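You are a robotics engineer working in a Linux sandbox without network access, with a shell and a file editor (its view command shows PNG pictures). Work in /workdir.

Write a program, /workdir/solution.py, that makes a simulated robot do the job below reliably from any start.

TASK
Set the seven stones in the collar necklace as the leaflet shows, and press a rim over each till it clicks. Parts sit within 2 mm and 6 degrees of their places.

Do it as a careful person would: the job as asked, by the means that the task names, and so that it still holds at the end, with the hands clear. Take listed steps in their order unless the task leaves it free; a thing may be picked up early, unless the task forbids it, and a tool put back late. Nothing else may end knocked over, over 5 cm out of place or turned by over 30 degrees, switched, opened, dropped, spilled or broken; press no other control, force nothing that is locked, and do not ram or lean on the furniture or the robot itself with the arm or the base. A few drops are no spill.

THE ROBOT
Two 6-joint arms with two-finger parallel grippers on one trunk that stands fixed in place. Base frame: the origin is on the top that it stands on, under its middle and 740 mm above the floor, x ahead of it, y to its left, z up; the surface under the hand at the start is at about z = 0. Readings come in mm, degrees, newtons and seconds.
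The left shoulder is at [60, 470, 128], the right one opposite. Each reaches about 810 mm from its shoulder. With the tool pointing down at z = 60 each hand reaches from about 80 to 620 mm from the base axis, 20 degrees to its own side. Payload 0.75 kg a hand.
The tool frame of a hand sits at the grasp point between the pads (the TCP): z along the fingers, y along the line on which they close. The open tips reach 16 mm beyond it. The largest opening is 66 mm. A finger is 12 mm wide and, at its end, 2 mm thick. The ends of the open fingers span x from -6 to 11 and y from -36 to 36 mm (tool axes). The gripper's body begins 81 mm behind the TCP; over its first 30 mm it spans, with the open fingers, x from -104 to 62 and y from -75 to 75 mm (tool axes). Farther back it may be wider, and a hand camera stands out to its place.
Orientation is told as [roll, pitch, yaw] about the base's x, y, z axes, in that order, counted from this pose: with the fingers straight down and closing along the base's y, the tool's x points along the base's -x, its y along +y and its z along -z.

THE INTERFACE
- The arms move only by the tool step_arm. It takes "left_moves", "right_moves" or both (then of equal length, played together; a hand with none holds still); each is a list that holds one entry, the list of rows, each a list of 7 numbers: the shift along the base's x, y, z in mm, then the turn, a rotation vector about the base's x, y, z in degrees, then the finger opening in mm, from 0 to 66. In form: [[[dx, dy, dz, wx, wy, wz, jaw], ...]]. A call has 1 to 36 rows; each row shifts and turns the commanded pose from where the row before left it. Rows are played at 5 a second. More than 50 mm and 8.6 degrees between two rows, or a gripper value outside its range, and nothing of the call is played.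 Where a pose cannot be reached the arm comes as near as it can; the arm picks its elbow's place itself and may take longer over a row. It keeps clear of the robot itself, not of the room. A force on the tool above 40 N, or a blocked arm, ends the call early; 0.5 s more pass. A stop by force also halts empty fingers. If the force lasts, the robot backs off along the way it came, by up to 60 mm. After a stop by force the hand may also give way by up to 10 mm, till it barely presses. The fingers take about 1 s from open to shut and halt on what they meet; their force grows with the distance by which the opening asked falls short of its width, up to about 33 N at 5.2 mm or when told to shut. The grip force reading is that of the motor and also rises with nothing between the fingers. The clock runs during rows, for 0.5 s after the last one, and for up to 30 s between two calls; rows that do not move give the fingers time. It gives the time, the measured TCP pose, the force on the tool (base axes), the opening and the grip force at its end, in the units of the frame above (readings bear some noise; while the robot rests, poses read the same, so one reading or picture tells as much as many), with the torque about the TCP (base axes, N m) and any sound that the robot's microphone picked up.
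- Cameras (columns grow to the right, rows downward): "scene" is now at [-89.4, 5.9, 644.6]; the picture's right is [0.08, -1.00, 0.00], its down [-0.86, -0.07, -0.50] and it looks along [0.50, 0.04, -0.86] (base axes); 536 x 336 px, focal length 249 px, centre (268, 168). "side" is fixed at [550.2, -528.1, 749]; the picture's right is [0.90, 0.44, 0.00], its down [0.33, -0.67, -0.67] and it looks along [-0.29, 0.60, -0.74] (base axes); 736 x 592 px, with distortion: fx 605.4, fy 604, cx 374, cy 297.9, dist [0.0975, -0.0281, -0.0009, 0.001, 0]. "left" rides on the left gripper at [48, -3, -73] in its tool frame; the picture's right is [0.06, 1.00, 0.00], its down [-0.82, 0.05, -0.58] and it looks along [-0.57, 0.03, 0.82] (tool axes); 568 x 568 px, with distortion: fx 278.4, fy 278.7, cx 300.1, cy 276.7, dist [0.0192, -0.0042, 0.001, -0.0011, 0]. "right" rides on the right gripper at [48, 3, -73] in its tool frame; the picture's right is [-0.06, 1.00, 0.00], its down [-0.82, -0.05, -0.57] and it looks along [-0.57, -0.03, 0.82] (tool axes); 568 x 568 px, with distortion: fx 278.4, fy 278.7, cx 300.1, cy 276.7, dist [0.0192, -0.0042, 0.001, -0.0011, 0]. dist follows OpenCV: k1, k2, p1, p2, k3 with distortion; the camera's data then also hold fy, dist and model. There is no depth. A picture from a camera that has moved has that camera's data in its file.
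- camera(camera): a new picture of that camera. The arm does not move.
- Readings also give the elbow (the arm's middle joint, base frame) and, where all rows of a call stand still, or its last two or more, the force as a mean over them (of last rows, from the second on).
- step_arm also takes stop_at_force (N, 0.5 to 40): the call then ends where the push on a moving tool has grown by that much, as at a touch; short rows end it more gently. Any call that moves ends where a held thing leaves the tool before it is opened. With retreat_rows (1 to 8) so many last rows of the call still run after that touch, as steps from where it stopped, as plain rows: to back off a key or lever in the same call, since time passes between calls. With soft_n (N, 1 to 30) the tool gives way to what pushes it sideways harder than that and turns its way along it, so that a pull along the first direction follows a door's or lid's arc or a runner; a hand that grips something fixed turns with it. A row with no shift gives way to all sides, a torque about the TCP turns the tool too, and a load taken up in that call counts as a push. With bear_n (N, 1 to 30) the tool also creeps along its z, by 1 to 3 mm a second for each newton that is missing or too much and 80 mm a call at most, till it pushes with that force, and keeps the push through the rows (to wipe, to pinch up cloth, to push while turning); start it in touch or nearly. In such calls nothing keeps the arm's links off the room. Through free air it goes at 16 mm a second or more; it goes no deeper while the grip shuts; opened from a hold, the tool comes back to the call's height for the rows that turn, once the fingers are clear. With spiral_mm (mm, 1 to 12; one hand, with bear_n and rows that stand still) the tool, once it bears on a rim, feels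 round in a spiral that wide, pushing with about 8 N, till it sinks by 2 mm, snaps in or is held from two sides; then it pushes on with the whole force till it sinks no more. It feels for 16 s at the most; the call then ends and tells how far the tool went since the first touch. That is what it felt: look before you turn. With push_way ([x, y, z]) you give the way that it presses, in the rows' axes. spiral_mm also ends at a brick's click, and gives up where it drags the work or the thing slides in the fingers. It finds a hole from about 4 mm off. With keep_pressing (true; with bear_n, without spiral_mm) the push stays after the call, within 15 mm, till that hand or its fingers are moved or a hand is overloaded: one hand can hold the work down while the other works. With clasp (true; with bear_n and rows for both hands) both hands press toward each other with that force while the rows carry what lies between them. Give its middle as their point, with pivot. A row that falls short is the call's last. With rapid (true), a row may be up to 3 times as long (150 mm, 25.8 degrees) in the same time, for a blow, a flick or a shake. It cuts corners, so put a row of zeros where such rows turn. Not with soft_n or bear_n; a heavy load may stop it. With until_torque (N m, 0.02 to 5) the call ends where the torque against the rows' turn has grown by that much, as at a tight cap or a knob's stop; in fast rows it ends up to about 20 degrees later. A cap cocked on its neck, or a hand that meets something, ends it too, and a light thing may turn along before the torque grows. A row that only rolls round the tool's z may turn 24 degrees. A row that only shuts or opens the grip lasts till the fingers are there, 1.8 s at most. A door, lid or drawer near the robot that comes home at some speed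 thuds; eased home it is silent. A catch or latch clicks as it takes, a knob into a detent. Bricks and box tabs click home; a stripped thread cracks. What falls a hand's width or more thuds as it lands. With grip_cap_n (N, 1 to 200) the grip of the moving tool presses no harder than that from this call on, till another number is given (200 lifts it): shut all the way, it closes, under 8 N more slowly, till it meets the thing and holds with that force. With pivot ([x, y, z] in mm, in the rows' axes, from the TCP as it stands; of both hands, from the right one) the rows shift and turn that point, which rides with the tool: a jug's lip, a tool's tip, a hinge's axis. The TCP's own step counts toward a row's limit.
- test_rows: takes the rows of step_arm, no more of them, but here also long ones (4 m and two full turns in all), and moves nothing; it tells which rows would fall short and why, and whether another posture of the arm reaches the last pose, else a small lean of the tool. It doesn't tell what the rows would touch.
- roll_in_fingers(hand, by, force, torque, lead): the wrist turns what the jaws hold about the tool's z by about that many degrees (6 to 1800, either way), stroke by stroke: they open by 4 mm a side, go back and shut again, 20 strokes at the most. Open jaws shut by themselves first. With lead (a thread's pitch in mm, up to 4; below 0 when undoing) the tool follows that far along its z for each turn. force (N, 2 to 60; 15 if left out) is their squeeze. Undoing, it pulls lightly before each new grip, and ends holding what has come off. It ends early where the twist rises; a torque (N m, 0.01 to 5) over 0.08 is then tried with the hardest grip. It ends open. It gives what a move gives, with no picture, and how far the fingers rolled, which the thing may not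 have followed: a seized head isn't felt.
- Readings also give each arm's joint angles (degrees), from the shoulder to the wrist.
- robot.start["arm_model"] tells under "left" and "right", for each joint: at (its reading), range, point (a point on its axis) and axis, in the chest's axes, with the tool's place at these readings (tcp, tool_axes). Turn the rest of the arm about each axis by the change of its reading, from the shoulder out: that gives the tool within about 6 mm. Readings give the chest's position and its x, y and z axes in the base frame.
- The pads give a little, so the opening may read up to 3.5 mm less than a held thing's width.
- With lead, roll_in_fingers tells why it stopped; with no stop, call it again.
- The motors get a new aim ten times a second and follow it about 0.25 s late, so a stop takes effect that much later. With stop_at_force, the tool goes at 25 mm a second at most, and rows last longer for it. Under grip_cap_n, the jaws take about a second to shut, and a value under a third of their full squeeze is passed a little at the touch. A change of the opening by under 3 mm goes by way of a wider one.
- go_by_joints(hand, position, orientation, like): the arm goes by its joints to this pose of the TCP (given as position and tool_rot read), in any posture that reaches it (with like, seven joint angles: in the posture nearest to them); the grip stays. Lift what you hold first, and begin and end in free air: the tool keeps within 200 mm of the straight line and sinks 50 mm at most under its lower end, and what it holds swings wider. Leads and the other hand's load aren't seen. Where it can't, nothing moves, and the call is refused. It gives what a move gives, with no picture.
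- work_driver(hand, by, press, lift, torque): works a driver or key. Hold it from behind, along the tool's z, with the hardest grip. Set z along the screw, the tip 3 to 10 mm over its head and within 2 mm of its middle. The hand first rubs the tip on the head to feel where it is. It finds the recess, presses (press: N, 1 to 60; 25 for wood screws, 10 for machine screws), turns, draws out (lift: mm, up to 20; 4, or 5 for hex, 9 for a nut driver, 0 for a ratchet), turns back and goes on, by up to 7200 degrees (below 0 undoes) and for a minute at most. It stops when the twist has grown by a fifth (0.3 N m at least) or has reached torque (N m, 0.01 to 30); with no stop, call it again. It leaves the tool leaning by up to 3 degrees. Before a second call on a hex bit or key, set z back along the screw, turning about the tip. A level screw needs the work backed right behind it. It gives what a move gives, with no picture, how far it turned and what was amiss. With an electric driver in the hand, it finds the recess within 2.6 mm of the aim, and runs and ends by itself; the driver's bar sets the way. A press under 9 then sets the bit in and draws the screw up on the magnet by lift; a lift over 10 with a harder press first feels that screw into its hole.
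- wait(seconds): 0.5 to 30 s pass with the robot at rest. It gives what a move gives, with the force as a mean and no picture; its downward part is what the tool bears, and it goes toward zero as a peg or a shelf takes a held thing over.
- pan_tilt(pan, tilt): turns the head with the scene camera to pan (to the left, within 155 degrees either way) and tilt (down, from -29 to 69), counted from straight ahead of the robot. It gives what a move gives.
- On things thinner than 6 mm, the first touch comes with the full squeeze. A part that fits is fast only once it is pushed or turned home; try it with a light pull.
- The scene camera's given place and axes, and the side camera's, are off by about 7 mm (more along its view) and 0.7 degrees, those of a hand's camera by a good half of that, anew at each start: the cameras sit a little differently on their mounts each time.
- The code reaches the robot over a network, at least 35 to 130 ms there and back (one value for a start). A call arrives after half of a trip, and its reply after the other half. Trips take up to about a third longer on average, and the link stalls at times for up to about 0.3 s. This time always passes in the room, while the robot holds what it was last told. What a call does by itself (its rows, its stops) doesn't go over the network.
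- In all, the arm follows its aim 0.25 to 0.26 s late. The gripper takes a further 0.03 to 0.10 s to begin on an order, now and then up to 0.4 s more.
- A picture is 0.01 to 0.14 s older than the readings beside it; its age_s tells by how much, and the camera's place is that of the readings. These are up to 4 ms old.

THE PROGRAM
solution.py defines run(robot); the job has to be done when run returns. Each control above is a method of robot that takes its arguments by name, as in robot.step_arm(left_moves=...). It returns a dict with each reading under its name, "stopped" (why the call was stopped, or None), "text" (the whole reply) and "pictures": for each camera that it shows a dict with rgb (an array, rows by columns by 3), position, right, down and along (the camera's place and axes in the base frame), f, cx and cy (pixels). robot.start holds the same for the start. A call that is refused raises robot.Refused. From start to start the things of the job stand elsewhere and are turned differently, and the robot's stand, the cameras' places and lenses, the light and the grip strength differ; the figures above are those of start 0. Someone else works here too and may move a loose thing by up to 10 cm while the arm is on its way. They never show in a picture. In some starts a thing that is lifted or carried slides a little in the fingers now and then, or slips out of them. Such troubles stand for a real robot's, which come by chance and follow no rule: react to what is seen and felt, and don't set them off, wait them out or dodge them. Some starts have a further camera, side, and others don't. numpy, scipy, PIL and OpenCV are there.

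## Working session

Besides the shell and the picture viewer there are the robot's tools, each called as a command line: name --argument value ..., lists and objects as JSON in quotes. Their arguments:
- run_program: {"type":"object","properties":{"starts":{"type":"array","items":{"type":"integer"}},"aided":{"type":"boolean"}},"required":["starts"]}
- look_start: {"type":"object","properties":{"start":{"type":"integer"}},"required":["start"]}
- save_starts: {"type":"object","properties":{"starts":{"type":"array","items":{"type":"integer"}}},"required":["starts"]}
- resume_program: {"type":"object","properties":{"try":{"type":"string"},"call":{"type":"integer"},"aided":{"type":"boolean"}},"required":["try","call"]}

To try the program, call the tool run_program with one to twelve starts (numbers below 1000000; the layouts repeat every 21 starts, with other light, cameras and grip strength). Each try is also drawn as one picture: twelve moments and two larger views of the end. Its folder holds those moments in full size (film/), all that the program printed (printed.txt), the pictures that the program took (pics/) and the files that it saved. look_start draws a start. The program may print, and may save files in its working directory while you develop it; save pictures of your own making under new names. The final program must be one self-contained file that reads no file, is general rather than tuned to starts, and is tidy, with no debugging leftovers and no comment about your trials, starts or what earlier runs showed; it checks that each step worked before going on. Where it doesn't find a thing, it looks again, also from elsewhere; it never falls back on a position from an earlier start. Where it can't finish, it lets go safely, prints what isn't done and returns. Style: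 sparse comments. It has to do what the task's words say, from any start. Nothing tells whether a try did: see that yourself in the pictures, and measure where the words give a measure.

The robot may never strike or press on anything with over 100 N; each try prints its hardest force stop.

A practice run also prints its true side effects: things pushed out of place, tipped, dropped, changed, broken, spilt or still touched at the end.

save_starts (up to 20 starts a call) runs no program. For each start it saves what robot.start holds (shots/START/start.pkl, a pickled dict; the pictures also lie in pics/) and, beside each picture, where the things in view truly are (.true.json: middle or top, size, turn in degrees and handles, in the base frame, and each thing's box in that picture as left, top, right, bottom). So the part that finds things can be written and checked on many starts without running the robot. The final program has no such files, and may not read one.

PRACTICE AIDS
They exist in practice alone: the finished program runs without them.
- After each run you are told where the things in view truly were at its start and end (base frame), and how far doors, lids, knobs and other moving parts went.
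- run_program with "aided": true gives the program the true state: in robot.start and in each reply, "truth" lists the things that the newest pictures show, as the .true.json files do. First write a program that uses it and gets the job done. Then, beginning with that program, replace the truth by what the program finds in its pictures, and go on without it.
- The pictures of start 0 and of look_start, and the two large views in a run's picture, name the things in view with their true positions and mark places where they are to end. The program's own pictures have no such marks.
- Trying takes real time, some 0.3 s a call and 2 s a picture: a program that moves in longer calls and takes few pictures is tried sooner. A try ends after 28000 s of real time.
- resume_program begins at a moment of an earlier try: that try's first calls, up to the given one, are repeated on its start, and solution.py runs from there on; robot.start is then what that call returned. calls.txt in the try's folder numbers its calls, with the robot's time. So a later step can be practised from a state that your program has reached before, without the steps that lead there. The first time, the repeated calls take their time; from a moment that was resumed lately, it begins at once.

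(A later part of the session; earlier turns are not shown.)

View /workdir/runs/010_start0/film.png

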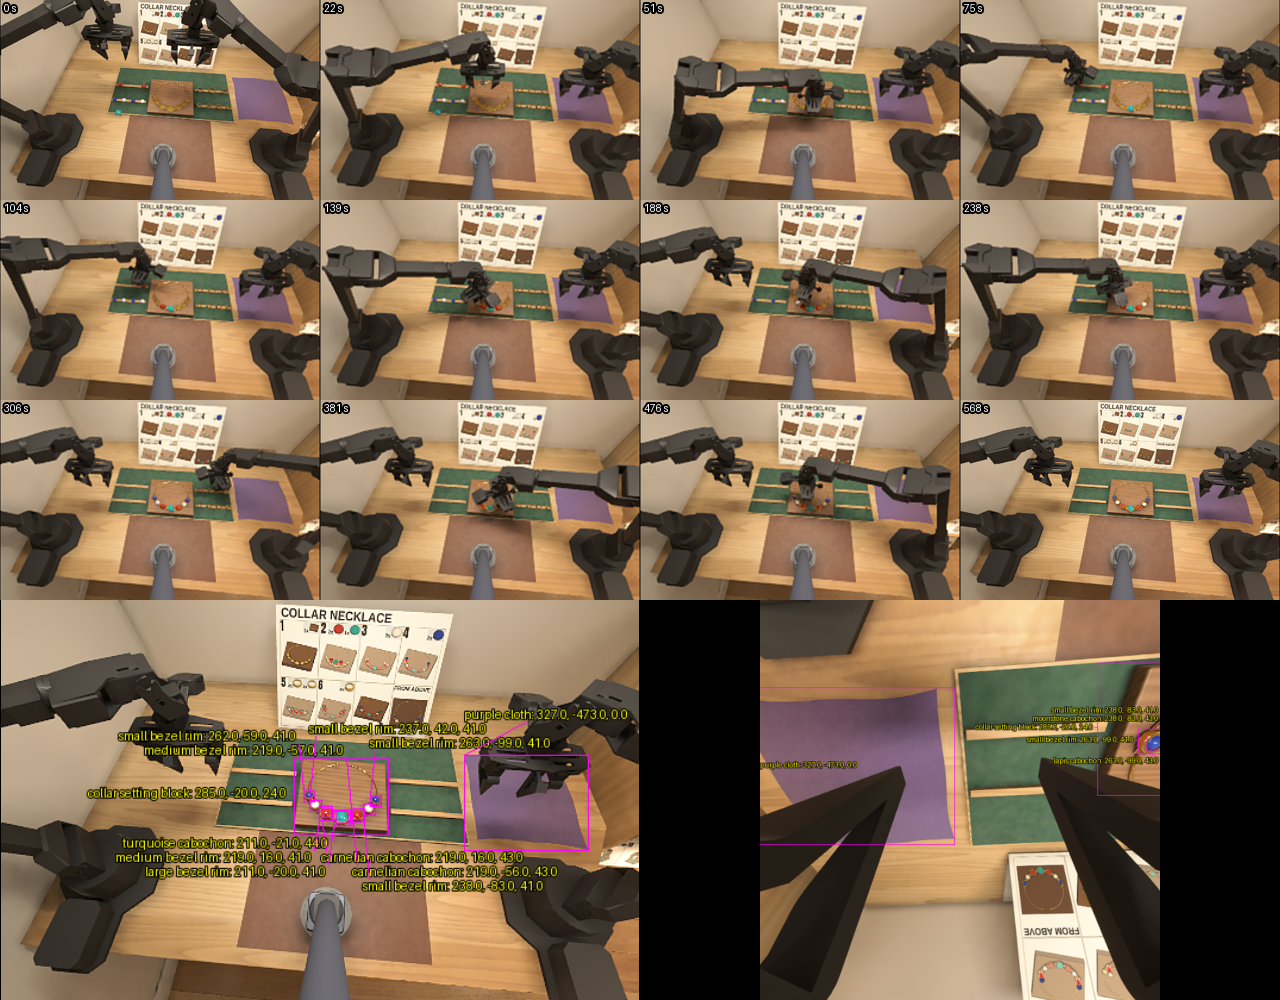

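```bash
cd /workdir && cut -c1-200 runs/010_start0/printed.txt | head -190
```

```text
0 t=0 CALIBRATE right 
    1 move l d=130.1 miss [-2.08  1.02  3.09] F [0.4, -0.9, -1.4] 
    2 move r d=94.9 miss [-0.6  -1.31 -1.1 ] F [3.7, 6.9, 3.3] 
  3 look r  tips [-44.42 -34.02 165.17] yaw 1 lean [0.41 0.27] corr [ 6.35  7.32 -3.94] 748 0.88 blk [-0.09  0.24 -0.02] op 66.0
    4 move r d=74.2 miss [-1.03 -3.04 -2.3 ] F [-2.4, -7.3, -2.8] 
  5 look r  tips [-46.64 -12.47  93.08] yaw 0 lean [-0.08 -0.26] corr [-0.47  0.81 -0.16] 587 0.90 blk [-0.08  0.18 -0.04] op 66.0
  fingers True [1.17 0.04 4.46] gain [0.98 1.   1.02]
    10 move r d=285.0 miss [-1.35  0.13  2.69] F [-0.6, 1.5, 3.2] 
  11 look r  tips [ -67.99 -285.72  174.31] yaw -0 lean [0.69 0.48] corr [ 3.14 -0.7  -3.41] 271 0.82 blk [-0.09  0.06 -0.03] op 65.8
  survey [('small ', -35, -275, 16, 0), ('large ', 55, -206, 16, 0), ('small ', -35, -137, 16, 0), ('small ', -35, -183, 16, 0), ('medium', 55, -268, 16, 0), ('small ', -35, -229, 16, 0)]
11 t=17 CALIBRATE left 
    12 move l d=247.1 miss [ 0.37 -0.07 -8.58] F [-2.0, 4.4, -1.3] 
  13 look l  tips [-48.67  41.5  161.05] yaw 1 lean [-0.58 -1.54] corr [ 1.06  1.5  -0.18] 715 0.85 blk [-0.06 -0.02 -0.03] op 66.0
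    14 move l d=73.3 miss [ 0.05  0.04 -0.07] F [-2.7, 6.2, -2.3] 
  15 look l  tips [-44.45   9.77  94.57] yaw 0 lean [-0.23  0.08] corr [ 0.38 -0.07 -0.44] 604 0.92 blk [-0.06 -0.   -0.01] op 66.0
  fingers True [0.33 1.63 1.07] gain [0.93 1.   1.03]
    20 move l d=289.2 miss [1.29 0.08 1.4 ] F [4.4, -6.2, 4.0] 
  21 look l  tips [-72.12 285.09 175.87] yaw 0 lean [ 0.27 -0.01] corr [-3.29 -0.24 -0.52] 334 0.86 blk [-0.05  0.06 -0.02] op 65.5
  survey [('moonst', -35, 229, 16, 0), ('lapis', -35, 183, 16, 0), ('carnel', 55, 268, 16, 0), ('turquo', -99, 245, 8, 0), ('lapis', -35, 275, 16, 0), ('moonst', -35, 137, 16, 0), ('small ', -35, -275
21 t=33 PICK left turquoise [-99.12 244.92   8.  ] 
    22 move l d=149.7 miss [-1.49  2.43 -0.95] F [1.7, -3.7, -1.8] 
  23 look l  tips [-101.19  245.52   33.25] yaw -75 lean [-1.24  0.27] corr [ 0.03 -2.36  0.01] 582 0.63 blk [-0.04  0.13 -0.02] op 38.5
    24 move l d=22.2 miss [-1.04  0.62 -0.17] F [1.1, -3.5, -1.5] 
    25 move l d=1.5 miss [ 0.05 -0.01  0.23] F [1.3, -0.6, -2.0] 
  hold turquoise [-98.74 244.85   8.  ] tilt 0 offset [0.03 0.27 2.43] op 28.3
26 t=46 INSERT left 3 [-74.04   0.16  37.8 ]
    27 move l d=249.4 miss [-0.5   0.46  0.6 ] F [-1.1, 5.6, -0.5] 
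  28 look l  tips [-74.38   0.86  52.67] yaw -90 lean [-0.05 -0.42] corr [0.26 0.02 0.21] 313 0.74 blk [-0.04  0.13 -0.01] op 28.3
  fit check_load turquoise shift [ 0.12 -0.4   0.  ] share 0.98 truth-model [ 0.38  0.12 -0.24] tilt 0
    29 move l d=8.0 miss [-0.61  0.56 -1.95] F [1.0, -2.7, 1.1] 
  30 look l  tips [-74.75   0.93  42.48] yaw -90 lean [-0.06  0.36] corr [-0.13 -0.17 -0.2 ] 254 0.69 blk [-0.04  0.15 -0.01] op 28.3
    31 move l d=2.4 miss [ 0.24 -1.19 -2.28] F [-1.7, 0.8, -1.8] 
    32 move l d=2.6 miss [ 0.08  0.7  -0.51] F [-0.5, 1.3, 0.4] 
    33 move l d=4.1 miss [ 0.3  -0.99  1.21] F [-1.2, 4.9, -1.9] contact
  release at [-73.74  -0.83  39.01] tips [-73.74  -0.67  41.44]
    35 move l d=20.0 miss [ 0.3  -0.76 -3.76] F [-0.3, -2.8, -3.4] 
  36 look l  tips [-73.43  -1.26  57.63] yaw -90 lean [-0.    0.19] corr [ 0.06 -0.06 -0.02] 350 0.77 blk [-0.04  0.12  0.03] op 36.0
  fit seated turquoise shift [ 0.28 -0.58  0.  ] share 1.00 truth-model [ 0.04 -0.08  0.2 ] tilt 0
36 t=64 PICK left carnelian [ 55.44 268.26  16.2 ] 
    37 move l d=299.1 miss [ 0.18 -0.16 -0.43] F [-2.3, 1.2, -4.2] 
  38 look l  tips [ 55.49 268.13  41.72] yaw -105 lean [-0.31  0.17] corr [-0.13 -0.44 -0.46] 425 0.50 blk [-0.01  0.13 -0.02] op 33.9
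    39 move l d=22.3 miss [ 1.19 -0.85  0.76] F [2.1, -3.2, -2.9] 
    40 move l d=2.3 miss [ 0.03 -0.17  0.51] F [3.3, -3.5, -0.2] 
  hold carnelian [ 55.11 267.94  16.2 ] tilt 0 offset [-0.04 -0.06  2.72] op 23.4
41 t=75 INSERT left 2 [-65.94  36.5   37.8 ]
    42 move l d=263.3 miss [0.63 0.05 2.43] F [0.9, -2.5, 0.5] 
  43 look l  tips [-64.92  36.8   55.04] yaw -115 lean [-0.04 -0.22] corr [ 0.33 -0.04  0.02] 150 0.60 blk [-0.02  0.15 -0.02] op 23.4
  fit check_load carnelian shift [-0.04 -0.36  0.  ] share 0.93 truth-model [-0.07  0.24 -0.32] tilt 1
    44 move l d=10.1 miss [-0.19  0.51  0.06] F [-0.7, 2.5, -0.7] 
  45 look l  tips [-66.2   37.63  45.  ] yaw -115 lean [-0.06 -0.14] corr [0.04 0.09 0.04] 137 0.56 blk [-0.02  0.13 -0.02] op 23.4
    46 move l d=1.0 miss [-0.1  -0.21 -0.01] F [2.3, -2.7, 0.7] 
    47 move l d=4.5 miss [ 0.2  -0.02  0.24] F [4.0, -8.4, 2.2] contact
  release at [-65.76  36.51  38.04] tips [-65.68  36.71  40.76]
    49 move l d=20.0 miss [-0.58  0.63 -4.01] F [-0.7, -1.4, -3.1] 
  50 look l  tips [-65.95  36.87  56.73] yaw -115 lean [-0.08  0.22] corr [ 0.06 -0.01 -0.1 ] 193 0.75 blk [-0.09  0.08 -0.05] op 31.9
  fit seated carnelian shift [ 0.34 -0.06  0.  ] share 0.92 truth-model [-0.   -0.48  0.2 ] tilt 0
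    51 move l d=201.5 miss [ 0.45 -0.98  1.5 ] F [1.7, -4.1, 2.4] 
  52 look l  tips [-69.39 198.41 176.51] yaw -0 lean [ 0.07 -0.58] corr [-0.18  0.25  0.17] 486 0.86 blk [ 0.01  0.17 -0.03] op 65.8
  survey [('carnel', 55, 144, 16, 0), ('moonst', -35, 229, 16, 0), ('lapis', -35, 183, 16, 0), ('lapis', -35, 275, 16, 0), ('moonst', -35, 137, 16, 0), ('small ', -35, -275, 16, 0), ('large ', 55, -20
52 t=98 PICK left carnelian [ 55.44 144.09  16.2 ] 
    53 move l d=191.1 miss [-0.87  2.17 -0.76] F [1.2, -1.3, -2.0] 
  54 look l  tips [ 54.6  146.53  41.33] yaw -105 lean [-0.25  0.53] corr [ 0.04 -0.07 -0.52] 249 0.50 blk [ 0.04  0.22 -0.02] op 33.9
    55 move l d=22.0 miss [-0.78 -0.23 -0.48] F [4.6, -4.6, 0.1] 
  hold carnelian [ 55.22 144.4   16.2 ] tilt 0 offset [0.45 0.8  2.72] op 23.4
56 t=109 INSERT left 4 [-65.92 -36.1   37.8 ]
    57 move l d=219.5 miss [ 1.   -0.93  0.88] F [-3.1, 10.6, -3.5] 
  58 look l  tips [-64.9  -37.81  53.44] yaw -65 lean [-0.04 -0.37] corr [ 0.42 -0.16 -0.24] 239 0.72 blk [-0.05  0.22 -0.04] op 23.4
  fit check_load carnelian shift [ 0.74 -0.75  0.  ] share 0.98 truth-model [ 0.1  -0.58 -0.71] tilt 1
    59 move l d=8.7 miss [ 0.27  0.57 -0.03] F [1.3, -4.2, 0.4] 
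  60 look l  tips [-66.13 -35.57  45.01] yaw -65 lean [-0.12  0.03] corr [-0.06  0.14 -0.05] 239 0.72 blk [-0.09  0.22 -0.04] op 23.4
    61 move l d=4.5 miss [-0.88 -0.61  1.38] F [-6.5, 19.8, -4.8] contact
  release at [-66.86 -36.67  39.18] tips [-66.88 -36.62  41.9 ]
    63 move l d=20.0 miss [-0.06 -0.15 -5.77] F [7.9, -25.9, 2.1] 
  64 look l  tips [-66.83 -36.75  56.22] yaw -65 lean [0.1  0.22] corr [ 0.14 -0.11  0.13] 286 0.73 blk [-0.12  0.42  0.02] op 31.3
  fit seated carnelian shift [ 0.1  -0.13  0.  ] share 0.89 truth-model [ 0.05 -0.05  0.2 ] tilt 0
64 t=123 PICK left moonstone [-34.74 137.03  16.2 ] 
    65 move l d=177.3 miss [-0.72  0.41  1.17] F [2.7, -6.1, 0.2] 
  66 look l  tips [-35.67 137.46  43.49] yaw -75 lean [0.06 0.03] corr [-0.2  -0.07 -0.18] 298 0.58 blk [-0.1   0.27 -0.04] op 28.9
    67 move l d=24.1 miss [-1.96  1.42  0.5 ] F [-2.7, 4.0, -3.2] 
    68 move l d=2.8 miss [-0.22 -0.27 -0.38] F [1.6, -2.0, -1.5] 
  hold moonstone [-35.05 137.3   16.2 ] tilt 0 offset [0.4  0.44 2.03] op 18.4
69 t=134 INSERT left 1 [-47.26  62.68  37.8 ]
    70 move l d=82.6 miss [ 0.07 -0.65  0.69] F [-2.3, 2.9, -2.6] 
  71 look l  tips [-46.97  62.42  52.48] yaw -136 lean [ 0.   -0.04] corr [0.19 0.41 0.08] 129 0.60 blk [-0.06  0.08 -0.07] op 18.4
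  fit check_load moonstone shift [-0.34 -0.35  0.  ] share 0.90 truth-model [-0.32 -0.69 -0.45] tilt 1
    72 move l d=8.2 miss [-0.12  0.35 -0.55] F [-3.8, 8.0, -4.3] 
  73 look l  tips [-47.    62.99  43.72] yaw -137 lean [-0.1   0.22] corr [ 0.24 -0.17  0.03] 105 0.53 blk [-0.06  0.07 -0.07] op 18.4
    74 move l d=0.9 miss [ 0.7   0.02 -0.25] F [-1.1, 4.4, -3.6] 
    75 move l d=0.7 miss [ 0.38 -0.2   0.16] F [3.4, -9.4, 0.8] 
    76 move l d=4.7 miss [ 0.05 -0.08  1.92] F [-1.2, 2.4, -1.2] contact
  release at [-47.15  62.47  39.72] tips [-47.25  62.36  41.75]
    78 move l d=20.0 miss [ 1.11 -1.03  0.17] F [1.0, -4.7, -1.5] 
  79 look l  tips [-45.83  61.53  62.22] yaw -137 lean [ 0.02 -0.05] corr [-0.03  0.09 -0.01] 127 0.67 blk [ 0.04  0.28 -0.08] op 26.6
  fit seated moonstone shift [-0.44 -0.61  0.  ] share 0.95 truth-model [ 0.08 -0.72  0.2 ] tilt 0
79 t=150 PICK left moonstone [-34.79 228.6   16.2 ] 
    80 move l d=168.6 miss [-1.38  0.89  0.21] F [3.1, -3.0, -1.6] 
  81 look l  tips [-36.78 229.23  42.44] yaw -90 lean [-0.34  0.29] corr [-0.13  0.14 -0.21] 338 0.47 blk [-0.01  0.2  -0.11] op 28.6
    82 move l d=23.1 miss [-0.5   0.12 -0.02] F [-2.3, 3.9, -3.6] 
    83 move l d=1.1 miss [ 0.26 -0.51  1.2 ] F [-1.1, 0.5, -3.4] 
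    84 move l d=1.3 miss [-0.38  0.23  0.17] F [0.2, -0.1, -3.4] 
  hold moonstone [-35.01 229.14  16.2 ] tilt 0 offset [-0.44 -0.02  2.77] op 18.4
85 t=162 PUT_DOWN left 
    86 move l d=215.8 miss [0.5  0.32 1.15] F [-6.9, 14.2, -4.2] 
  87 look l  tips [-14.97  16.67  46.17] yaw -90 lean [-0.07 -0.06] corr [ 0.38  0.15 -0.27] 167 0.56 blk [ 0.14  0.21 -0.01] op 18.4
    88 move l d=11.2 miss [ 0.35 -0.31 -0.13] F [-0.9, -0.9, -1.7] contact
  release at [-14.72  16.04  32.06] tips [-14.7   16.46  34.83]
89 t=172 PICK right moonstone [-14.72  16.04  32.5 ] 
    90 move l d=307.6 miss [ 0.99 -1.74  2.79] F [1.5, -3.8, 3.1] 
    91 move r d=327.5 miss [-1.68 -0.59 -3.62] F [-1.2, -5.6, -3.2] 
  92 look r  tips [-15.56  15.05  55.03] yaw 75 lean [-0.45 -0.14] corr [ 0.91 -1.17 -0.4 ] 189 0.74 blk [-0.05  0.09  0.13] op 28.9
    93 move r d=19.4 miss [0.7  0.17 0.39] F [-1.9, -4.9, -3.1] 
    94 move r d=1.6 miss [ 0.17 -0.56  1.4 ] F [2.5, 1.7, 0.7] 
    95 move r d=1.5 miss [-0.06 -0.08 -0.8 ] F [4.6, 9.5, 0.6] 
    96 move r d=0.8 miss [ 0.07 -0.21 -0.6 ] F [4.8, 10.9, 0.5] 
  hold moonstone [-14.98  15.8   32.5 ] tilt 0 offset [-0.63  0.37  1.3 ] op 18.4
97 t=192 INSERT right 5 [-47.11 -62.4   37.8 ]
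    98 move r d=86.0 miss [ 0.55 -0.76 -1.52] F [-1.4, -4.1, -3.5] 
  99 look r  tips [-46.   -62.81  49.71] yaw 137 lean [-0.14 -0.03] corr [0.44 0.24 0.13] 116 0.57 blk [-0.15 -0.11  0.12] op 18.4
  fit check_load moonstone shift [ 0.58 -0.7   0.  ] share 0.88 truth-model [ 0.45 -0.62 -1.41] tilt 0
    100 move r d=6.2 miss [ 0.76 -0.4  -0.49] F [2.7, 4.8, -0.2] 
  101 look r  tips [-46.61 -62.61  42.86] yaw 137 lean [-0.07 -0.2 ] corr [ 0.15 -0.08 -0.12] 103 0.52 blk [-0.14 -0.14  0.13] op 18.4
    102 move r d=3.8 miss [0.36 0.57 2.22] F [1.3, -0.5, 0.9] contact
  release at [-46.84 -62.08  40.02] tips [-46.71 -62.19  41.32]
    104 move r d=20.0 miss [ 0.01  1.43 -0.78] F [1.7, 0.5, -2.8] 
  105 look r  tips [-46.97 -60.76  60.46] yaw 137 lean [-0.08 -0.  ] corr [-0.01 -0.09 -0.32] 122 0.69 blk [-0.17 -0.2   0.11] op 26.6
  fit seated moonstone shift [-0.33  0.53  0.  ] share 0.95 truth-model [0.24 0.68 0.2 ] tilt 0
105 t=205 PICK left lapis [-35.15 183.22  16.2 ] 
    106 move r d=252.9 miss [-1.19  0.6   1.63] F [1.3, 3.3, 3.9] 
    107 move l d=171.7 miss [-0.53  1.08 -2.69] F [2.1, -5.5, -1.6] 
  108 look l  tips [-35.82 184.09  39.59] yaw -90 lean [-0.37  0.42] corr [-0.03 -0.07  0.2 ] 308 0.48 blk [ 0.09 -0.1   0.04] op 28.6
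    109 move l d=20.3 miss [-0.15  1.36  0.5 ] F [-0.5, 0.8, -3.5] 
    110 move l d=2.0 miss [ 0.74 -0.34  0.62] F [0.3, -0.4, -1.6] 
  hold lapis [-34.99 182.55  16.2 ] tilt 0 offset [ 0.25 -0.2   3.11] op 18.4
111 t=225 INSERT left 0 [-22.26  78.75  37.8 ]
    112 move l d=109.7 miss [-0.45  0.36 -0.21] F [-0.6, 0.9, -1.7] 
  113 look l  tips [-22.4   79.23  52.64] yaw -157 lean [0.25 0.04] corr [ 0.03 -0.3  -0.1 ] 102 0.77 blk [ 0.18 -0.   -0.03] op 18.4
  fit check_load lapis shift [ 0.5  -0.08  0.  ] share 1.00 truth-model [0.16 0.67 0.47] tilt 3
    114 move l d=7.2 miss [-0.68  0.59 -0.33] F [-2.0, 3.0, -2.5] 
  115 look l  tips [-22.87  79.45  44.64] yaw -156 lean [0.02 0.25] corr [ 0.38  0.17 -0.39] 88 0.70 blk [ 0.2   0.04 -0.07] op 18.4
    116 move l d=1.1 miss [ 0.1  -0.42 -0.49] F [1.3, -1.7, -1.4] 
    117 move l d=4.0 miss [ 1.5  -1.    1.34] F [0.5, -0.6, -1.1] contact
  release at [-20.48  77.95  39.14] tips [-20.94  77.77  42.25]
    119 move l d=20.0 miss [ 0.26 -0.65 -0.61] F [-0.3, 2.3, -2.8] 
  120 look l  tips [-21.67  78.38  61.75] yaw -157 lean [0.11 0.12] corr [ 0.01 -0.04  0.06] 99 0.76 blk [ 0.12  0.19 -0.16] op 26.1
  fit seated lapis shift [-0.56  0.27  0.  ] share 0.98 truth-model [-0.04 -0.12  0.2 ] tilt 0
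120 t=240 PICK left lapis [-35.19 275.13  16.2 ] 
    121 move l d=198.2 miss [-0.64  0.03  0.08] F [-2.0, 1.1, -3.2] 
  122 look l  tips [-36.35 274.51  42.33] yaw -90 lean [-0.2  -0.05] corr [-0.47 -0.41 -0.12] 314 0.46 blk [ 0.09  0.23 -0.08] op 29.1
    123 move l d=23.0 miss [ 0.33  0.36 -0.79] F [3.0, -2.6, -4.5] 
  hold lapis [-34.97 275.2   16.2 ] tilt 0 offset [-0.62 -0.1   2.8 ] op 18.4
124 t=250 PUT_DOWN left 
    125 move l d=261.6 miss [0.49 0.35 1.83] F [-5.5, 11.9, -3.9] 
  126 look l  tips [-15.07  16.6   46.91] yaw -90 lean [ 0.02 -0.23] corr [ 0.56 -0.01 -0.04] 156 0.57 blk [0.23 0.3  0.1 ] op 18.4
    127 move l d=11.9 miss [ 0.43 -0.85 -0.04] F [-3.7, 9.6, -3.1] contact
  release at [-14.74  15.25  32.15] tips [-14.73  15.86  34.95]
128 t=262 PICK right lapis [-14.74  15.25  32.5 ] 
    129 move l d=308.3 miss [ 0.44 -0.7   1.66] F [0.2, 2.2, 0.1] 
    130 move r d=326.9 miss [ 0.9  -2.46 -1.98] F [-2.8, -5.3, -2.7] 
  131 look r  tips [-13.96  12.62  56.68] yaw 75 lean [-0.08 -0.56] corr [-0.36  0.24 -0.08] 155 0.68 blk [0.05 0.02 0.08] op 28.6
    132 move r d=21.1 miss [0.9  1.31 0.94] F [2.5, 3.4, -0.4] 
    133 move r d=2.5 miss [ 0.07 -0.1   3.25] F [-5.8, -11.4, -3.3] 
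    134 move r d=3.3 miss [0.3  0.79 2.05] F [-6.5, -14.9, -3.3] 
    135 move r d=2.2 miss [ 0.42  1.04 -0.15] F [6.5, 13.7, 1.6] 
  hold lapis [-15.09  14.87  32.5 ] tilt 0 offset [0.79 0.18 1.86] op 18.4
136 t=282 INSERT right 6 [-22.13 -78.88  37.8 ]
    137 move r d=96.1 miss [ 0.56  0.71 -1.97] F [2.3, 2.7, -0.2] 
  138 look r  tips [-22.74 -77.68  48.62] yaw 156 lean [-0.15 -0.04] corr [-0.27  0.35 -0.94] 83 0.63 blk [ 0.05 -0.13  0.17] op 18.4
  fit check_load lapis shift [0.1  0.14 0.  ] share 0.98 truth-model [ 0.02 -0.    0.24] tilt 1
    139 move r d=4.6 miss [ 0.04  1.06 -0.52] F [5.5, 10.4, 0.6] 
  140 look r  tips [-22.57 -77.76  43.65] yaw 157 lean [-0.09 -0.09] corr [ 0.35 -0.18 -0.34] 79 0.65 blk [ 0.02 -0.12  0.2 ] op 18.4
    141 move r d=1.1 miss [0.21 0.37 1.89] F [0.2, 0.8, -2.5] 
    142 move r d=1.9 miss [-0.16 -0.85 -0.  ] F [2.2, 3.7, -1.0] 
    143 move r d=0.8 miss [ 0.21 -0.23  0.04] F [5.1, 10.8, 1.2] 
    144 move r d=4.6 miss [0.2  0.71 1.66] F [0.9, 1.9, 0.8] contact
  release at [-21.81 -78.38  39.46] tips [-22.55 -78.06  41.31]
    146 move r d=20.0 miss [ 0.05 -0.13  0.37] F [6.3, 11.5, 1.7] 
  147 look r  tips [-22.71 -78.43  61.25] yaw 156 lean [0.02 0.17] corr [ 0.05 -0.2  -0.18] 95 0.69 blk [ 0.14 -0.14  0.14] op 26.2
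  fit seated lapis shift [-0.45  0.36  0.  ] share 0.98 truth-model [-0.04  0.06  0.2 ] tilt 0
147 t=302 PICK right large rim [  54.83 -206.06   16.2 ] 
    148 move r d=150.4 miss [-0.31  0.26 -0.5 ] F [2.7, 2.7, -2.4] 
  149 look r  tips [  54.89 -205.91   42.11] yaw 105 lean [0.06 0.08] corr [-0.03 -0.18 -0.76] 304 0.55 blk [-0.1  -0.14  0.21] op 45.3
    150 move r d=21.9 miss [-0.95 -0.8  -1.11] F [-3.5, -1.6, -2.8] 
    151 move r d=1.2 miss [-0.15  0.25  0.22] F [4.0, 3.9, 0.1] 
  hold large rim [  55.18 -206.32   16.2 ] tilt 0 offset [ 0.22 -0.27  3.21] op 34.8
152 t=313 INSERT right 3 [-74.1  -0.4  37.3]
    153 move r d=246.2 miss [ 0.5  -1.46  1.58] F [0.6, -0.1, -0.1] 
  154 look r  tips [-73.9   -1.82  60.45] yaw 90 lean [-0.14  0.1 ] corr [-0.62 -0.69  0.19] 246 0.83 blk [-0.1  -0.04  0.05] op 34.8
  fit check_load large rim shift [0.11 0.13 0.  ] share 0.72 truth-model [-0.09  1.03 -0.24] tilt 1
    155 move r d=13.1 miss [-1.12 -1.01 -1.56] F [-1.1, -8.8, -3.4] 
  156 look r  tips [-75.09  -0.51  45.87] yaw 90 lean [-0.09 -0.4 ] corr [-0.1   0.41  0.21] 233 0.82 blk [-0.09 -0.12  0.02] op 34.8
```

```bash
cd /workdir && wc -l src/*.py && cat src/a_geo.py src/b_edge.py
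```

```text
  151 src/a_geo.py
  235 src/b_edge.py
  173 src/c_bench.py
  342 src/d_hand.py
  225 src/e_job.py
   81 src/z_dev.py
 1207 total
"""Sets the seven stones of the collar necklace and presses a rim over each.

Every hand picture is matched to a model of the work board. That tells where the
fingertips truly are, and the soft arms are steered by it. Lengths are in mm, in
the work frame: base axes turned with the board, origin on the table under the block.
"""
import copy
import re

import cv2
import numpy as np
from scipy.linalg import block_diag
from scipy.ndimage import gaussian_filter1d
from scipy.spatial.transform import Rotation

DEG = np.pi / 180
UP = np.array([0., 0., 1.])
DOWN = np.diag([-1., 1., -1.])

# Boxes: x from, x to, y from, y to, top.
BOARD = (-105, 185, -300, 300, 8)
MAT = (-101, 181, -296, 296, 8)
BLOCK = (-95, 95, -107.5, 107.5, 32.5)
RAILS = [(x - 6.25, x + 6.25, *ys, 16.2) for x in (-35, 55) for ys in ((120.3, 291.7), (-291.7, -120.3))]
LEAFLET_FOOT = 205

COLLAR_MIDDLE = np.array([12., 0.])
CUP_ANGLES = np.array([66.5, 46.5, 25, 0, -25, -46.5, -66.5]) * DEG
CUPS = COLLAR_MIDDLE + 86 * np.c_[-np.cos(CUP_ANGLES), np.sin(CUP_ANGLES)]
PLATE, RIM_SEAT, CUP_FLOOR, CUP_WALL = 36.9, 37.3, 37.8, 40.36
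RIM_LIP = 4.1

STONES = ['lapis', 'moonstone', 'carnelian', 'turquoise', 'carnelian', 'moonstone', 'lapis']
RIMS = ['small rim', 'small rim', 'medium rim', 'large rim', 'medium rim', 'small rim', 'small rim']
LEAFLET_STEPS = [(STONES, (3, 2, 4)), (STONES, (1, 5)), (STONES, (0, 6)), (RIMS, (3, 2, 4)), (RIMS, (1, 5, 0, 6))]
RADIUS = {'turquoise': 15, 'carnelian': 12.5, 'moonstone': 10, 'lapis': 10,
          'large rim': 18, 'medium rim': 15.5, 'small rim': 13}
HEIGHT = {'turquoise': 12, 'carnelian': 12, 'moonstone': 11, 'lapis': 11,
          'large rim': 8, 'medium rim': 8, 'small rim': 8}

CARRY = 66
REACH = 571
LEVEL = 3 * DEG
LOOKOUTS = [(-70, 200, 0), (-70, 60, 0), (40, 160, -150), (-10, 300, 50), (60, 330, -80)]
STIFFNESS = np.array([460, 233, 460, 500, 500, 500]) * 1e3


def turn(v):
    return cv2.Rodrigues(np.asarray(v, float))[0]


def turn_of(R):
    return Rotation.from_matrix(R).as_rotvec()


def norm(v):
    return np.linalg.norm(v, axis=-1)


def soft(x):
    return 1 / (1 + np.exp(-np.clip(x, -30, 30)))


def is_rim(kind):
    return kind in RIMS


def inside(box, p, margin=0):
    x, y = p[..., 0], p[..., 1]
    return (x > box[0] - margin) & (x < box[1] + margin) & (y > box[2] - margin) & (y < box[3] + margin)


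def ground(p):
    """Height of the surface under the places p."""
    z = np.zeros(np.shape(p)[:-1])
    for box in (BOARD, *RAILS, BLOCK):
        z = np.where(inside(box, p), box[4], z)
    return z


def profile(kind):
    """Radius and height along the side of a part."""
    r, h = RADIUS[kind], HEIGHT[kind]
    if is_rim(kind):
        return np.array([[r - .4, 0], [r - .8, h - 1.5], [r - .9, h]])
    a = np.linspace(0, np.pi / 2, 10)
    return np.r_[[[r - .5, 0]], np.c_[(r + .1) * np.cos(a) ** 2, 4 + (h - 5) * np.sin(a)]]


class View:
    """A picture with its camera."""

    def __init__(self, picture):
        self.rgb = picture['rgb'].astype(np.float32)
        self.f = np.array([picture['f'], picture.get('fy', picture['f'])])
        self.centre = np.array([picture['cx'], picture['cy']])
        self.dist = np.array(picture.get('dist', np.zeros(5)), float)
        self.p = np.array(picture['position'], float)
        self.R = Rotation.from_matrix(np.c_[picture['right'], picture['down'], picture['along']]).as_matrix()
        self.free = np.ones(self.rgb.shape[:2], np.uint8)

    def placed(self, p, R):
        view = copy.copy(self)
        view.p, view.R = p, R
        return view

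    def distort(self, u):
        x, y = u[..., 0], u[..., 1]
        k1, k2, p1, p2, k3 = self.dist
        r = np.minimum(x * x + y * y, 3)
        g = 1 + r * (k1 + r * (k2 + r * k3))
        return np.stack([x * g + 2 * p1 * x * y + p2 * (r + 2 * x * x),
                         y * g + 2 * p2 * x * y + p1 * (r + 2 * y * y)], -1)

    def project(self, X):
        X = (X - self.p) @ self.R
        u = np.clip(X[..., :2] / np.maximum(X[..., 2:], 1e-3), -8, 8)
        return self.distort(u) * self.f + self.centre

    def on_plane(self, uv, z):
        u = goal = (uv - self.centre) / self.f
        for _ in range(6):
            u = u + goal - self.distort(u)
        ray = np.concatenate([u, np.ones_like(u[..., :1])], -1) @ self.R.T
        return self.p + ray * ((z - self.p[2]) / ray[..., 2])[..., None]

    def sees(self, uv, border=5):
        rows, columns = self.free.shape
        u, v = np.round(uv[..., 0]).astype(int), np.round(uv[..., 1]).astype(int)
        within = (u >= border) & (u < columns - border) & (v >= border) & (v < rows - border)
        return within & (self.free[np.clip(v, 0, rows - 1), np.clip(u, 0, columns - 1)] > 0)

    def without(self, solids):
        """The same view with the pixels of these convex point sets ruled out."""
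        view = copy.copy(self)
        view.free = self.free.copy()
        for X in solids:
            if ((X - self.p) @ self.R[:, 2]).min() > 5:
                hull = cv2.convexHull(np.round(self.project(X)).astype(np.int32))
                cv2.fillConvexPoly(view.free, hull, 0)
                cv2.polylines(view.free, [hull], True, 0, 5)
        return view


def sample(image, uv):
    flat = uv.reshape(-1, 2).astype(np.float32)
    grid = np.pad(flat, ((0, -len(flat) % 256), (0, 0))).reshape(-1, 256, 2)
    values = cv2.remap(image, grid, None, cv2.INTER_LINEAR, borderMode=cv2.BORDER_REPLICATE)
    return values.reshape(-1, *image.shape[2:])[:len(flat)].reshape(uv.shape[:-1] + image.shape[2:])


# An edge set is (points, tangents, outward directions, looks).

def join(edge_sets):
    return tuple(np.concatenate(column) for column in zip(*edge_sets))


def subset(edges, keep):
    return tuple(column[keep] for column in edges)


def line_edges(a, b, outward, count, look):
    a, b = np.array(a, float), np.array(b, float)
    along = (np.arange(count)[:, None] + .5) / count
    return (a + along * (b - a), np.tile((b - a) / norm(b - a), (count, 1)),
            np.tile(outward, (count, 1)), np.full(count, look))


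def box_edges(box, eye, rounding=0., sign=1):
    """Where a box meets the green mat, seen from the eye."""
    sets = []
    for axis in (0, 1):
        lo, hi = box[2 - 2 * axis] + 2 + rounding, box[3 - 2 * axis] - 2 - rounding
        for side, level in zip((-1, 1), box[2 * axis:2 * axis + 2]):
            ahead = side * (eye[axis] - level)
            z = MAT[4] if ahead > 0 else box[4]
            slant = np.arctan2(abs(ahead), eye[2] - z)
            a, outward = np.zeros(3), np.zeros(3)
            a[axis] = level - side * rounding * (1 - np.cos(slant))
            a[2] = z + np.sign(ahead) * rounding * (1 - np.sin(slant))
            b = a.copy()
            a[1 - axis], b[1 - axis], outward[axis] = lo, hi, side * sign
            sets.append(line_edges(a, b, outward, max(3, int((hi - lo) / 4.5)), 'mat'))
    return join(sets)


def compass(count):
    a = np.arange(count) * 2 * np.pi / count
    return np.c_[np.cos(a), np.sin(a), 0 * a]


def round_edges(side, eye, look, count, hole=False):
    """The outline of a round thing with this side profile about the z axis, or of a hole in it."""
    out = compass(count)
    to_eye = eye - out * side[0, 0] - UP * side[:, 1].mean()
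    extent = side[:, 0] - ((out * to_eye).sum(1) / to_eye[:, 2])[:, None] * side[:, 1]
    corner = side[extent.argmin(1) if hole else extent.argmax(1)]
    return out * corner[:, :1] + UP * corner[:, 1:], np.cross(UP, out), -out if hole else out, np.full(count, look)


def finger_edges(opening):
    """The outline of both fingertips, in tool axes from the middle between them."""
    sets = []
    for side in (1, -1):
        for a, b, outward, count in (((-12.9, 2.1, -22), (-5.3, 0, -1), (-1, -1, 0), 14),
                                     ((-4.2, -.1, 0), (4.2, -.1, 0), (0, -1, 0), 8),
                                     ((5.3, 2.82, -2), (9.3, 11.45, -22), (1, 0, 0), 14)):
            a, b = ((np.add(p, (0, opening / 2, 0))) * (1, side, 1) for p in (a, b))
            sets.append(line_edges(a, b, np.multiply(outward, (1, side, 1)), count, 'finger'))
    return join(sets)


def finger_solids(opening):
    corners = np.array([(-4.9, -.1, 0), (4.9, -.1, 0), (4.9, 2, 0), (-28, 6.5, -64), (-28, 30, -64),
                        (17, 6.5, -60), (18, 28, -60)]) + (0, opening / 2, 0)
    return [corners, corners * (1, -1, 1)]


def gripper_points(opening):
    """Points on the open fingers and at the lower corners of the gripper's body."""
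    fingers = [(x, side * (opening / 2 + y), -h) for h in (0, 3, 7, 12, 18, 26, 36) for side in (1, -1)
               for x in (-5 - .36 * h, 0, 5 + .2 * h) for y in (0, 2 + .43 * h)]
    return np.array(fingers + [(x, y, -95) for x in (-104, 62) for y in (-75, 75)] + [(70, 0, -65)])


def chroma(c):
    """Red and blue against green, as logarithms."""
    c = np.log(c + 6)
    return c[..., 0] - c[..., 1], c[..., 2] - c[..., 1]


def glare(c):
    return soft((c.min(-1) - 180) / 10)


def likeness(kind, c):
    red, blue = chroma(c)
    if kind == 'carnelian':
        return soft((red - .62) / .08)
    if kind == 'lapis':
        return soft((blue - .3) / .08) * soft((.05 - red) / .05)
    if kind == 'turquoise':
        return soft((-red - .5) / .06) * soft((blue + .2) / .04)
    if kind == 'moonstone':
        return soft((.13 - abs(red)) / .03) * soft((blue + .18) / .03) * soft((c.min(-1) - 85) / 10)
    return np.maximum(soft((-blue - .47) / .04), glare(c))


def tint(kind, c):
    """A measure of colour that is higher on this kind of stone than on what lies round it."""
    red, blue = chroma(c)
    return {'carnelian': red, 'lapis': blue, 'turquoise': blue / 2 - red,
            'moonstone': blue / 2 + np.log(c[..., 2] + 6) / 2}[kind]


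def edge_likeness(look, deep, a, b):
    """How well the colours deep inside, just inside (a) and outside (b) suit an edge with this look."""
    (red_a, blue_a), (red_b, blue_b) = chroma(a), chroma(b)
    if look == 'mat':
        return soft((-red_b - .06) / .03) * soft((red_a - .08) / .03)
    if look == 'gold':
        return np.maximum(soft((blue_b - blue_a - .12) / .05), glare(a) * soft(((a - b).sum(-1) - 60) / 15))
    if look == 'floor':
        return soft((red_b - red_a - .024) / .016) * soft((-blue_b - .5) / .1 + 4 * glare(a))
    if look == 'finger':
        return soft((b.max(-1) - a.max(-1) - 15) / 5) * soft((110 - a.max(-1)) / 10)
    inner = np.maximum(tint(look, deep), tint(look, a))
    return soft((inner - tint(look, b) - .15) / .05) * soft((.75 - likeness(look, b)) / .1)


def edge_candidates(view, uv, normal, looks, span):
    """The best few edges along each normal: their offsets in pixels and their merit."""
    t = np.arange(-span - 4, span + 4.01, .5)
    across = np.c_[-normal[:, 1], normal[:, 0]][:, None]
    at = uv[:, None] + normal[:, None] * t[:, None]
    colours = sum(sample(view.rgb, at + s * across) for s in (-1.2, 0, 1.2)) / 3
    step = 2 * norm(gaussian_filter1d(colours, 1.4, axis=1, order=1))[:, 8:-8]
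    colours = gaussian_filter1d(colours, 1., axis=1)
    deep, a, b = colours[:, :-16], colours[:, 4:-12], colours[:, 12:-4]
    contrast = step / (norm(a + b) / 2 + 25)
    peak = np.zeros(step.shape, bool)
    peak[:, 1:-1] = (step[:, 1:-1] > step[:, :-2]) & (step[:, 1:-1] >= step[:, 2:])
    peak &= (contrast > .015) & view.sees(at[:, 8:-8], 2)
    merit = np.zeros(step.shape)
    for look in set(looks):
        these = peak & (looks == look)[:, None]
        merit[these] = edge_likeness(look, deep[these], a[these], b[these])
    merit *= contrast / (contrast + .03)
    shift = np.zeros(step.shape)
    bend = np.maximum(2 * step[:, 1:-1] - step[:, 2:] - step[:, :-2], 1e-6)
    shift[:, 1:-1] = np.clip(.25 * (step[:, 2:] - step[:, :-2]) / bend, -.5, .5)
    best = np.argsort(-merit, axis=1)[:, :4]
    return np.take_along_axis(t[8:-8] + shift, best, 1), np.take_along_axis(merit, best, 1)


class Match:
    """Fits edges to a picture. Each unknown moves the points along one of the modes (points, 3, unknowns)."""

    def __init__(self, view, edges, spread, modes=np.eye(3)):
        self.modes = np.broadcast_to(modes, (len(edges[0]), 3, len(spread)))
        self.shift = np.zeros(len(spread))
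        self.knowledge = np.zeros_like(spread)
        self.weights = np.zeros(0)
        self.hits = self.share = 0
        prior = np.linalg.inv(spread)
        for stage in range(3):
            uv, normal, J, looks = self.linearise(view, edges)
            if len(uv) < 8:
                self.hits = self.share = 0
                return
            blur = np.sqrt(np.percentile(((J @ spread) * J).sum(1), 80))
            span = (int(np.clip(3 * blur + 3, 4, 60)), int(np.clip(blur, 4, 12)), 3)[stage]
            self.offsets, self.merit = edge_candidates(view, uv, normal, looks, span)
            self.offsets += (J @ self.shift)[:, None]
            if stage == 0:
                tries = np.random.default_rng(0).normal(size=(800, len(spread))) @ np.linalg.cholesky(spread).T
                tries[0] = 0
                width = max(1.2, blur * (.3 if len(spread) > 3 else .15))
                tries = tries[np.argsort(-self.score(tries, J, prior, width))[:4]]
                widths = np.geomspace(width, max(1., blur / 12), 10)
            else:
                tries = [self.shift]
                widths = np.r_[np.geomspace(span / 3, .7, 6), .7, .7]
            tries = np.array([self.settle(d, J, prior, widths) for d in tries])
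            self.shift = tries[self.score(tries, J, prior, widths[-1]).argmax()]
        self.uv, self.looks = uv, looks
        self.knowledge = J.T @ (J * self.weights[:, None])
        self.hits = int((self.weights > .4).sum())
        self.share = self.hits / len(uv)

    def linearise(self, view, edges):
        X = edges[0] + self.modes @ self.shift
        uv = view.project(X)
        X, uv, modes, tangent, outward, looks = subset((X, uv, self.modes, *edges[1:]), view.sees(uv))
        slopes = np.stack([view.project(X + e * .01) - uv for e in np.eye(3)], -1) * 100
        along = np.einsum('nij,nj->ni', slopes, tangent)
        normal = np.c_[along[:, 1], -along[:, 0]] / (norm(along)[:, None] + 1e-9)
        J = np.einsum('ni,nij->nj', normal, slopes)
        sign = np.sign((J * outward).sum(1))[:, None]
        return uv, normal * sign, np.einsum('ni,nik->nk', J * sign, modes), looks

    def nearness(self, expected, width):
        return self.merit * np.exp(-.5 * ((self.offsets - expected[..., None]) / width) ** 2)

    def score(self, tries, J, prior, width):
        fit = np.log1p(5 * self.nearness(tries @ J.T, width).sum(-1)).sum(-1)
        return fit - .5 * ((tries @ prior) * tries).sum(1)

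    def settle(self, d, J, prior, widths):
        for width in widths:
            w = self.nearness(J @ d, width)
            w /= w.sum(1, keepdims=True) + .15
            self.weights = w.sum(1)
            d = np.linalg.solve(J.T @ (J * self.weights[:, None]) + prior * 2 * width ** 2,
                                J.T @ (w * self.offsets).sum(1))
        return d


def turning_modes(X, centre, axes):
    return np.stack([np.cross(axis, X - centre) for axis in axes], -1)


def locate_board(view):
    """Place and yaw of the board in the base frame, from its green mat; with the share of it that was seen."""
    cell = 4.
    xs, ys = np.arange(-100, 800, cell), np.arange(-650, 650, cell)
    uv = view.project(np.stack([*np.meshgrid(xs, ys, indexing='ij'), np.full((len(xs), len(ys)), MAT[4])], -1))
    colours = sample(view.rgb, uv)
    red, blue = chroma(colours)
    green = soft((-red - .06) / .04) * soft((-blue + .02) / .04)
    evidence = ((1.3 * green - .3 * soft((colours.max(-1) - 80) / 10) * (1 - green)) * view.sees(uv, 1))
    span = np.arange(-360, 360.1, cell)
    grid = np.stack(np.meshgrid(span, span, indexing='ij'), -1)
    padded = np.pad(evidence, len(span) // 2).astype(np.float32)
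    best = (-np.inf, None, None)
    for yaw in np.arange(-30, 30.1, 1.5) * DEG:
        p = grid @ turn(UP * yaw)[:2, :2]
        pattern = np.where(inside(MAT, p), 1., np.where(inside(MAT, p, 40), -1., 0.))
        pattern[inside(BLOCK, p)] = -1
        scores = cv2.matchTemplate(padded, pattern.astype(np.float32), cv2.TM_CCORR) / (pattern > 0).sum()
        i, j = np.unravel_index(scores.argmax(), scores.shape)
        if scores[i, j] > best[0]:
            best = (scores[i, j], np.array([xs[i], ys[j], 0.]), yaw)
    return best
```

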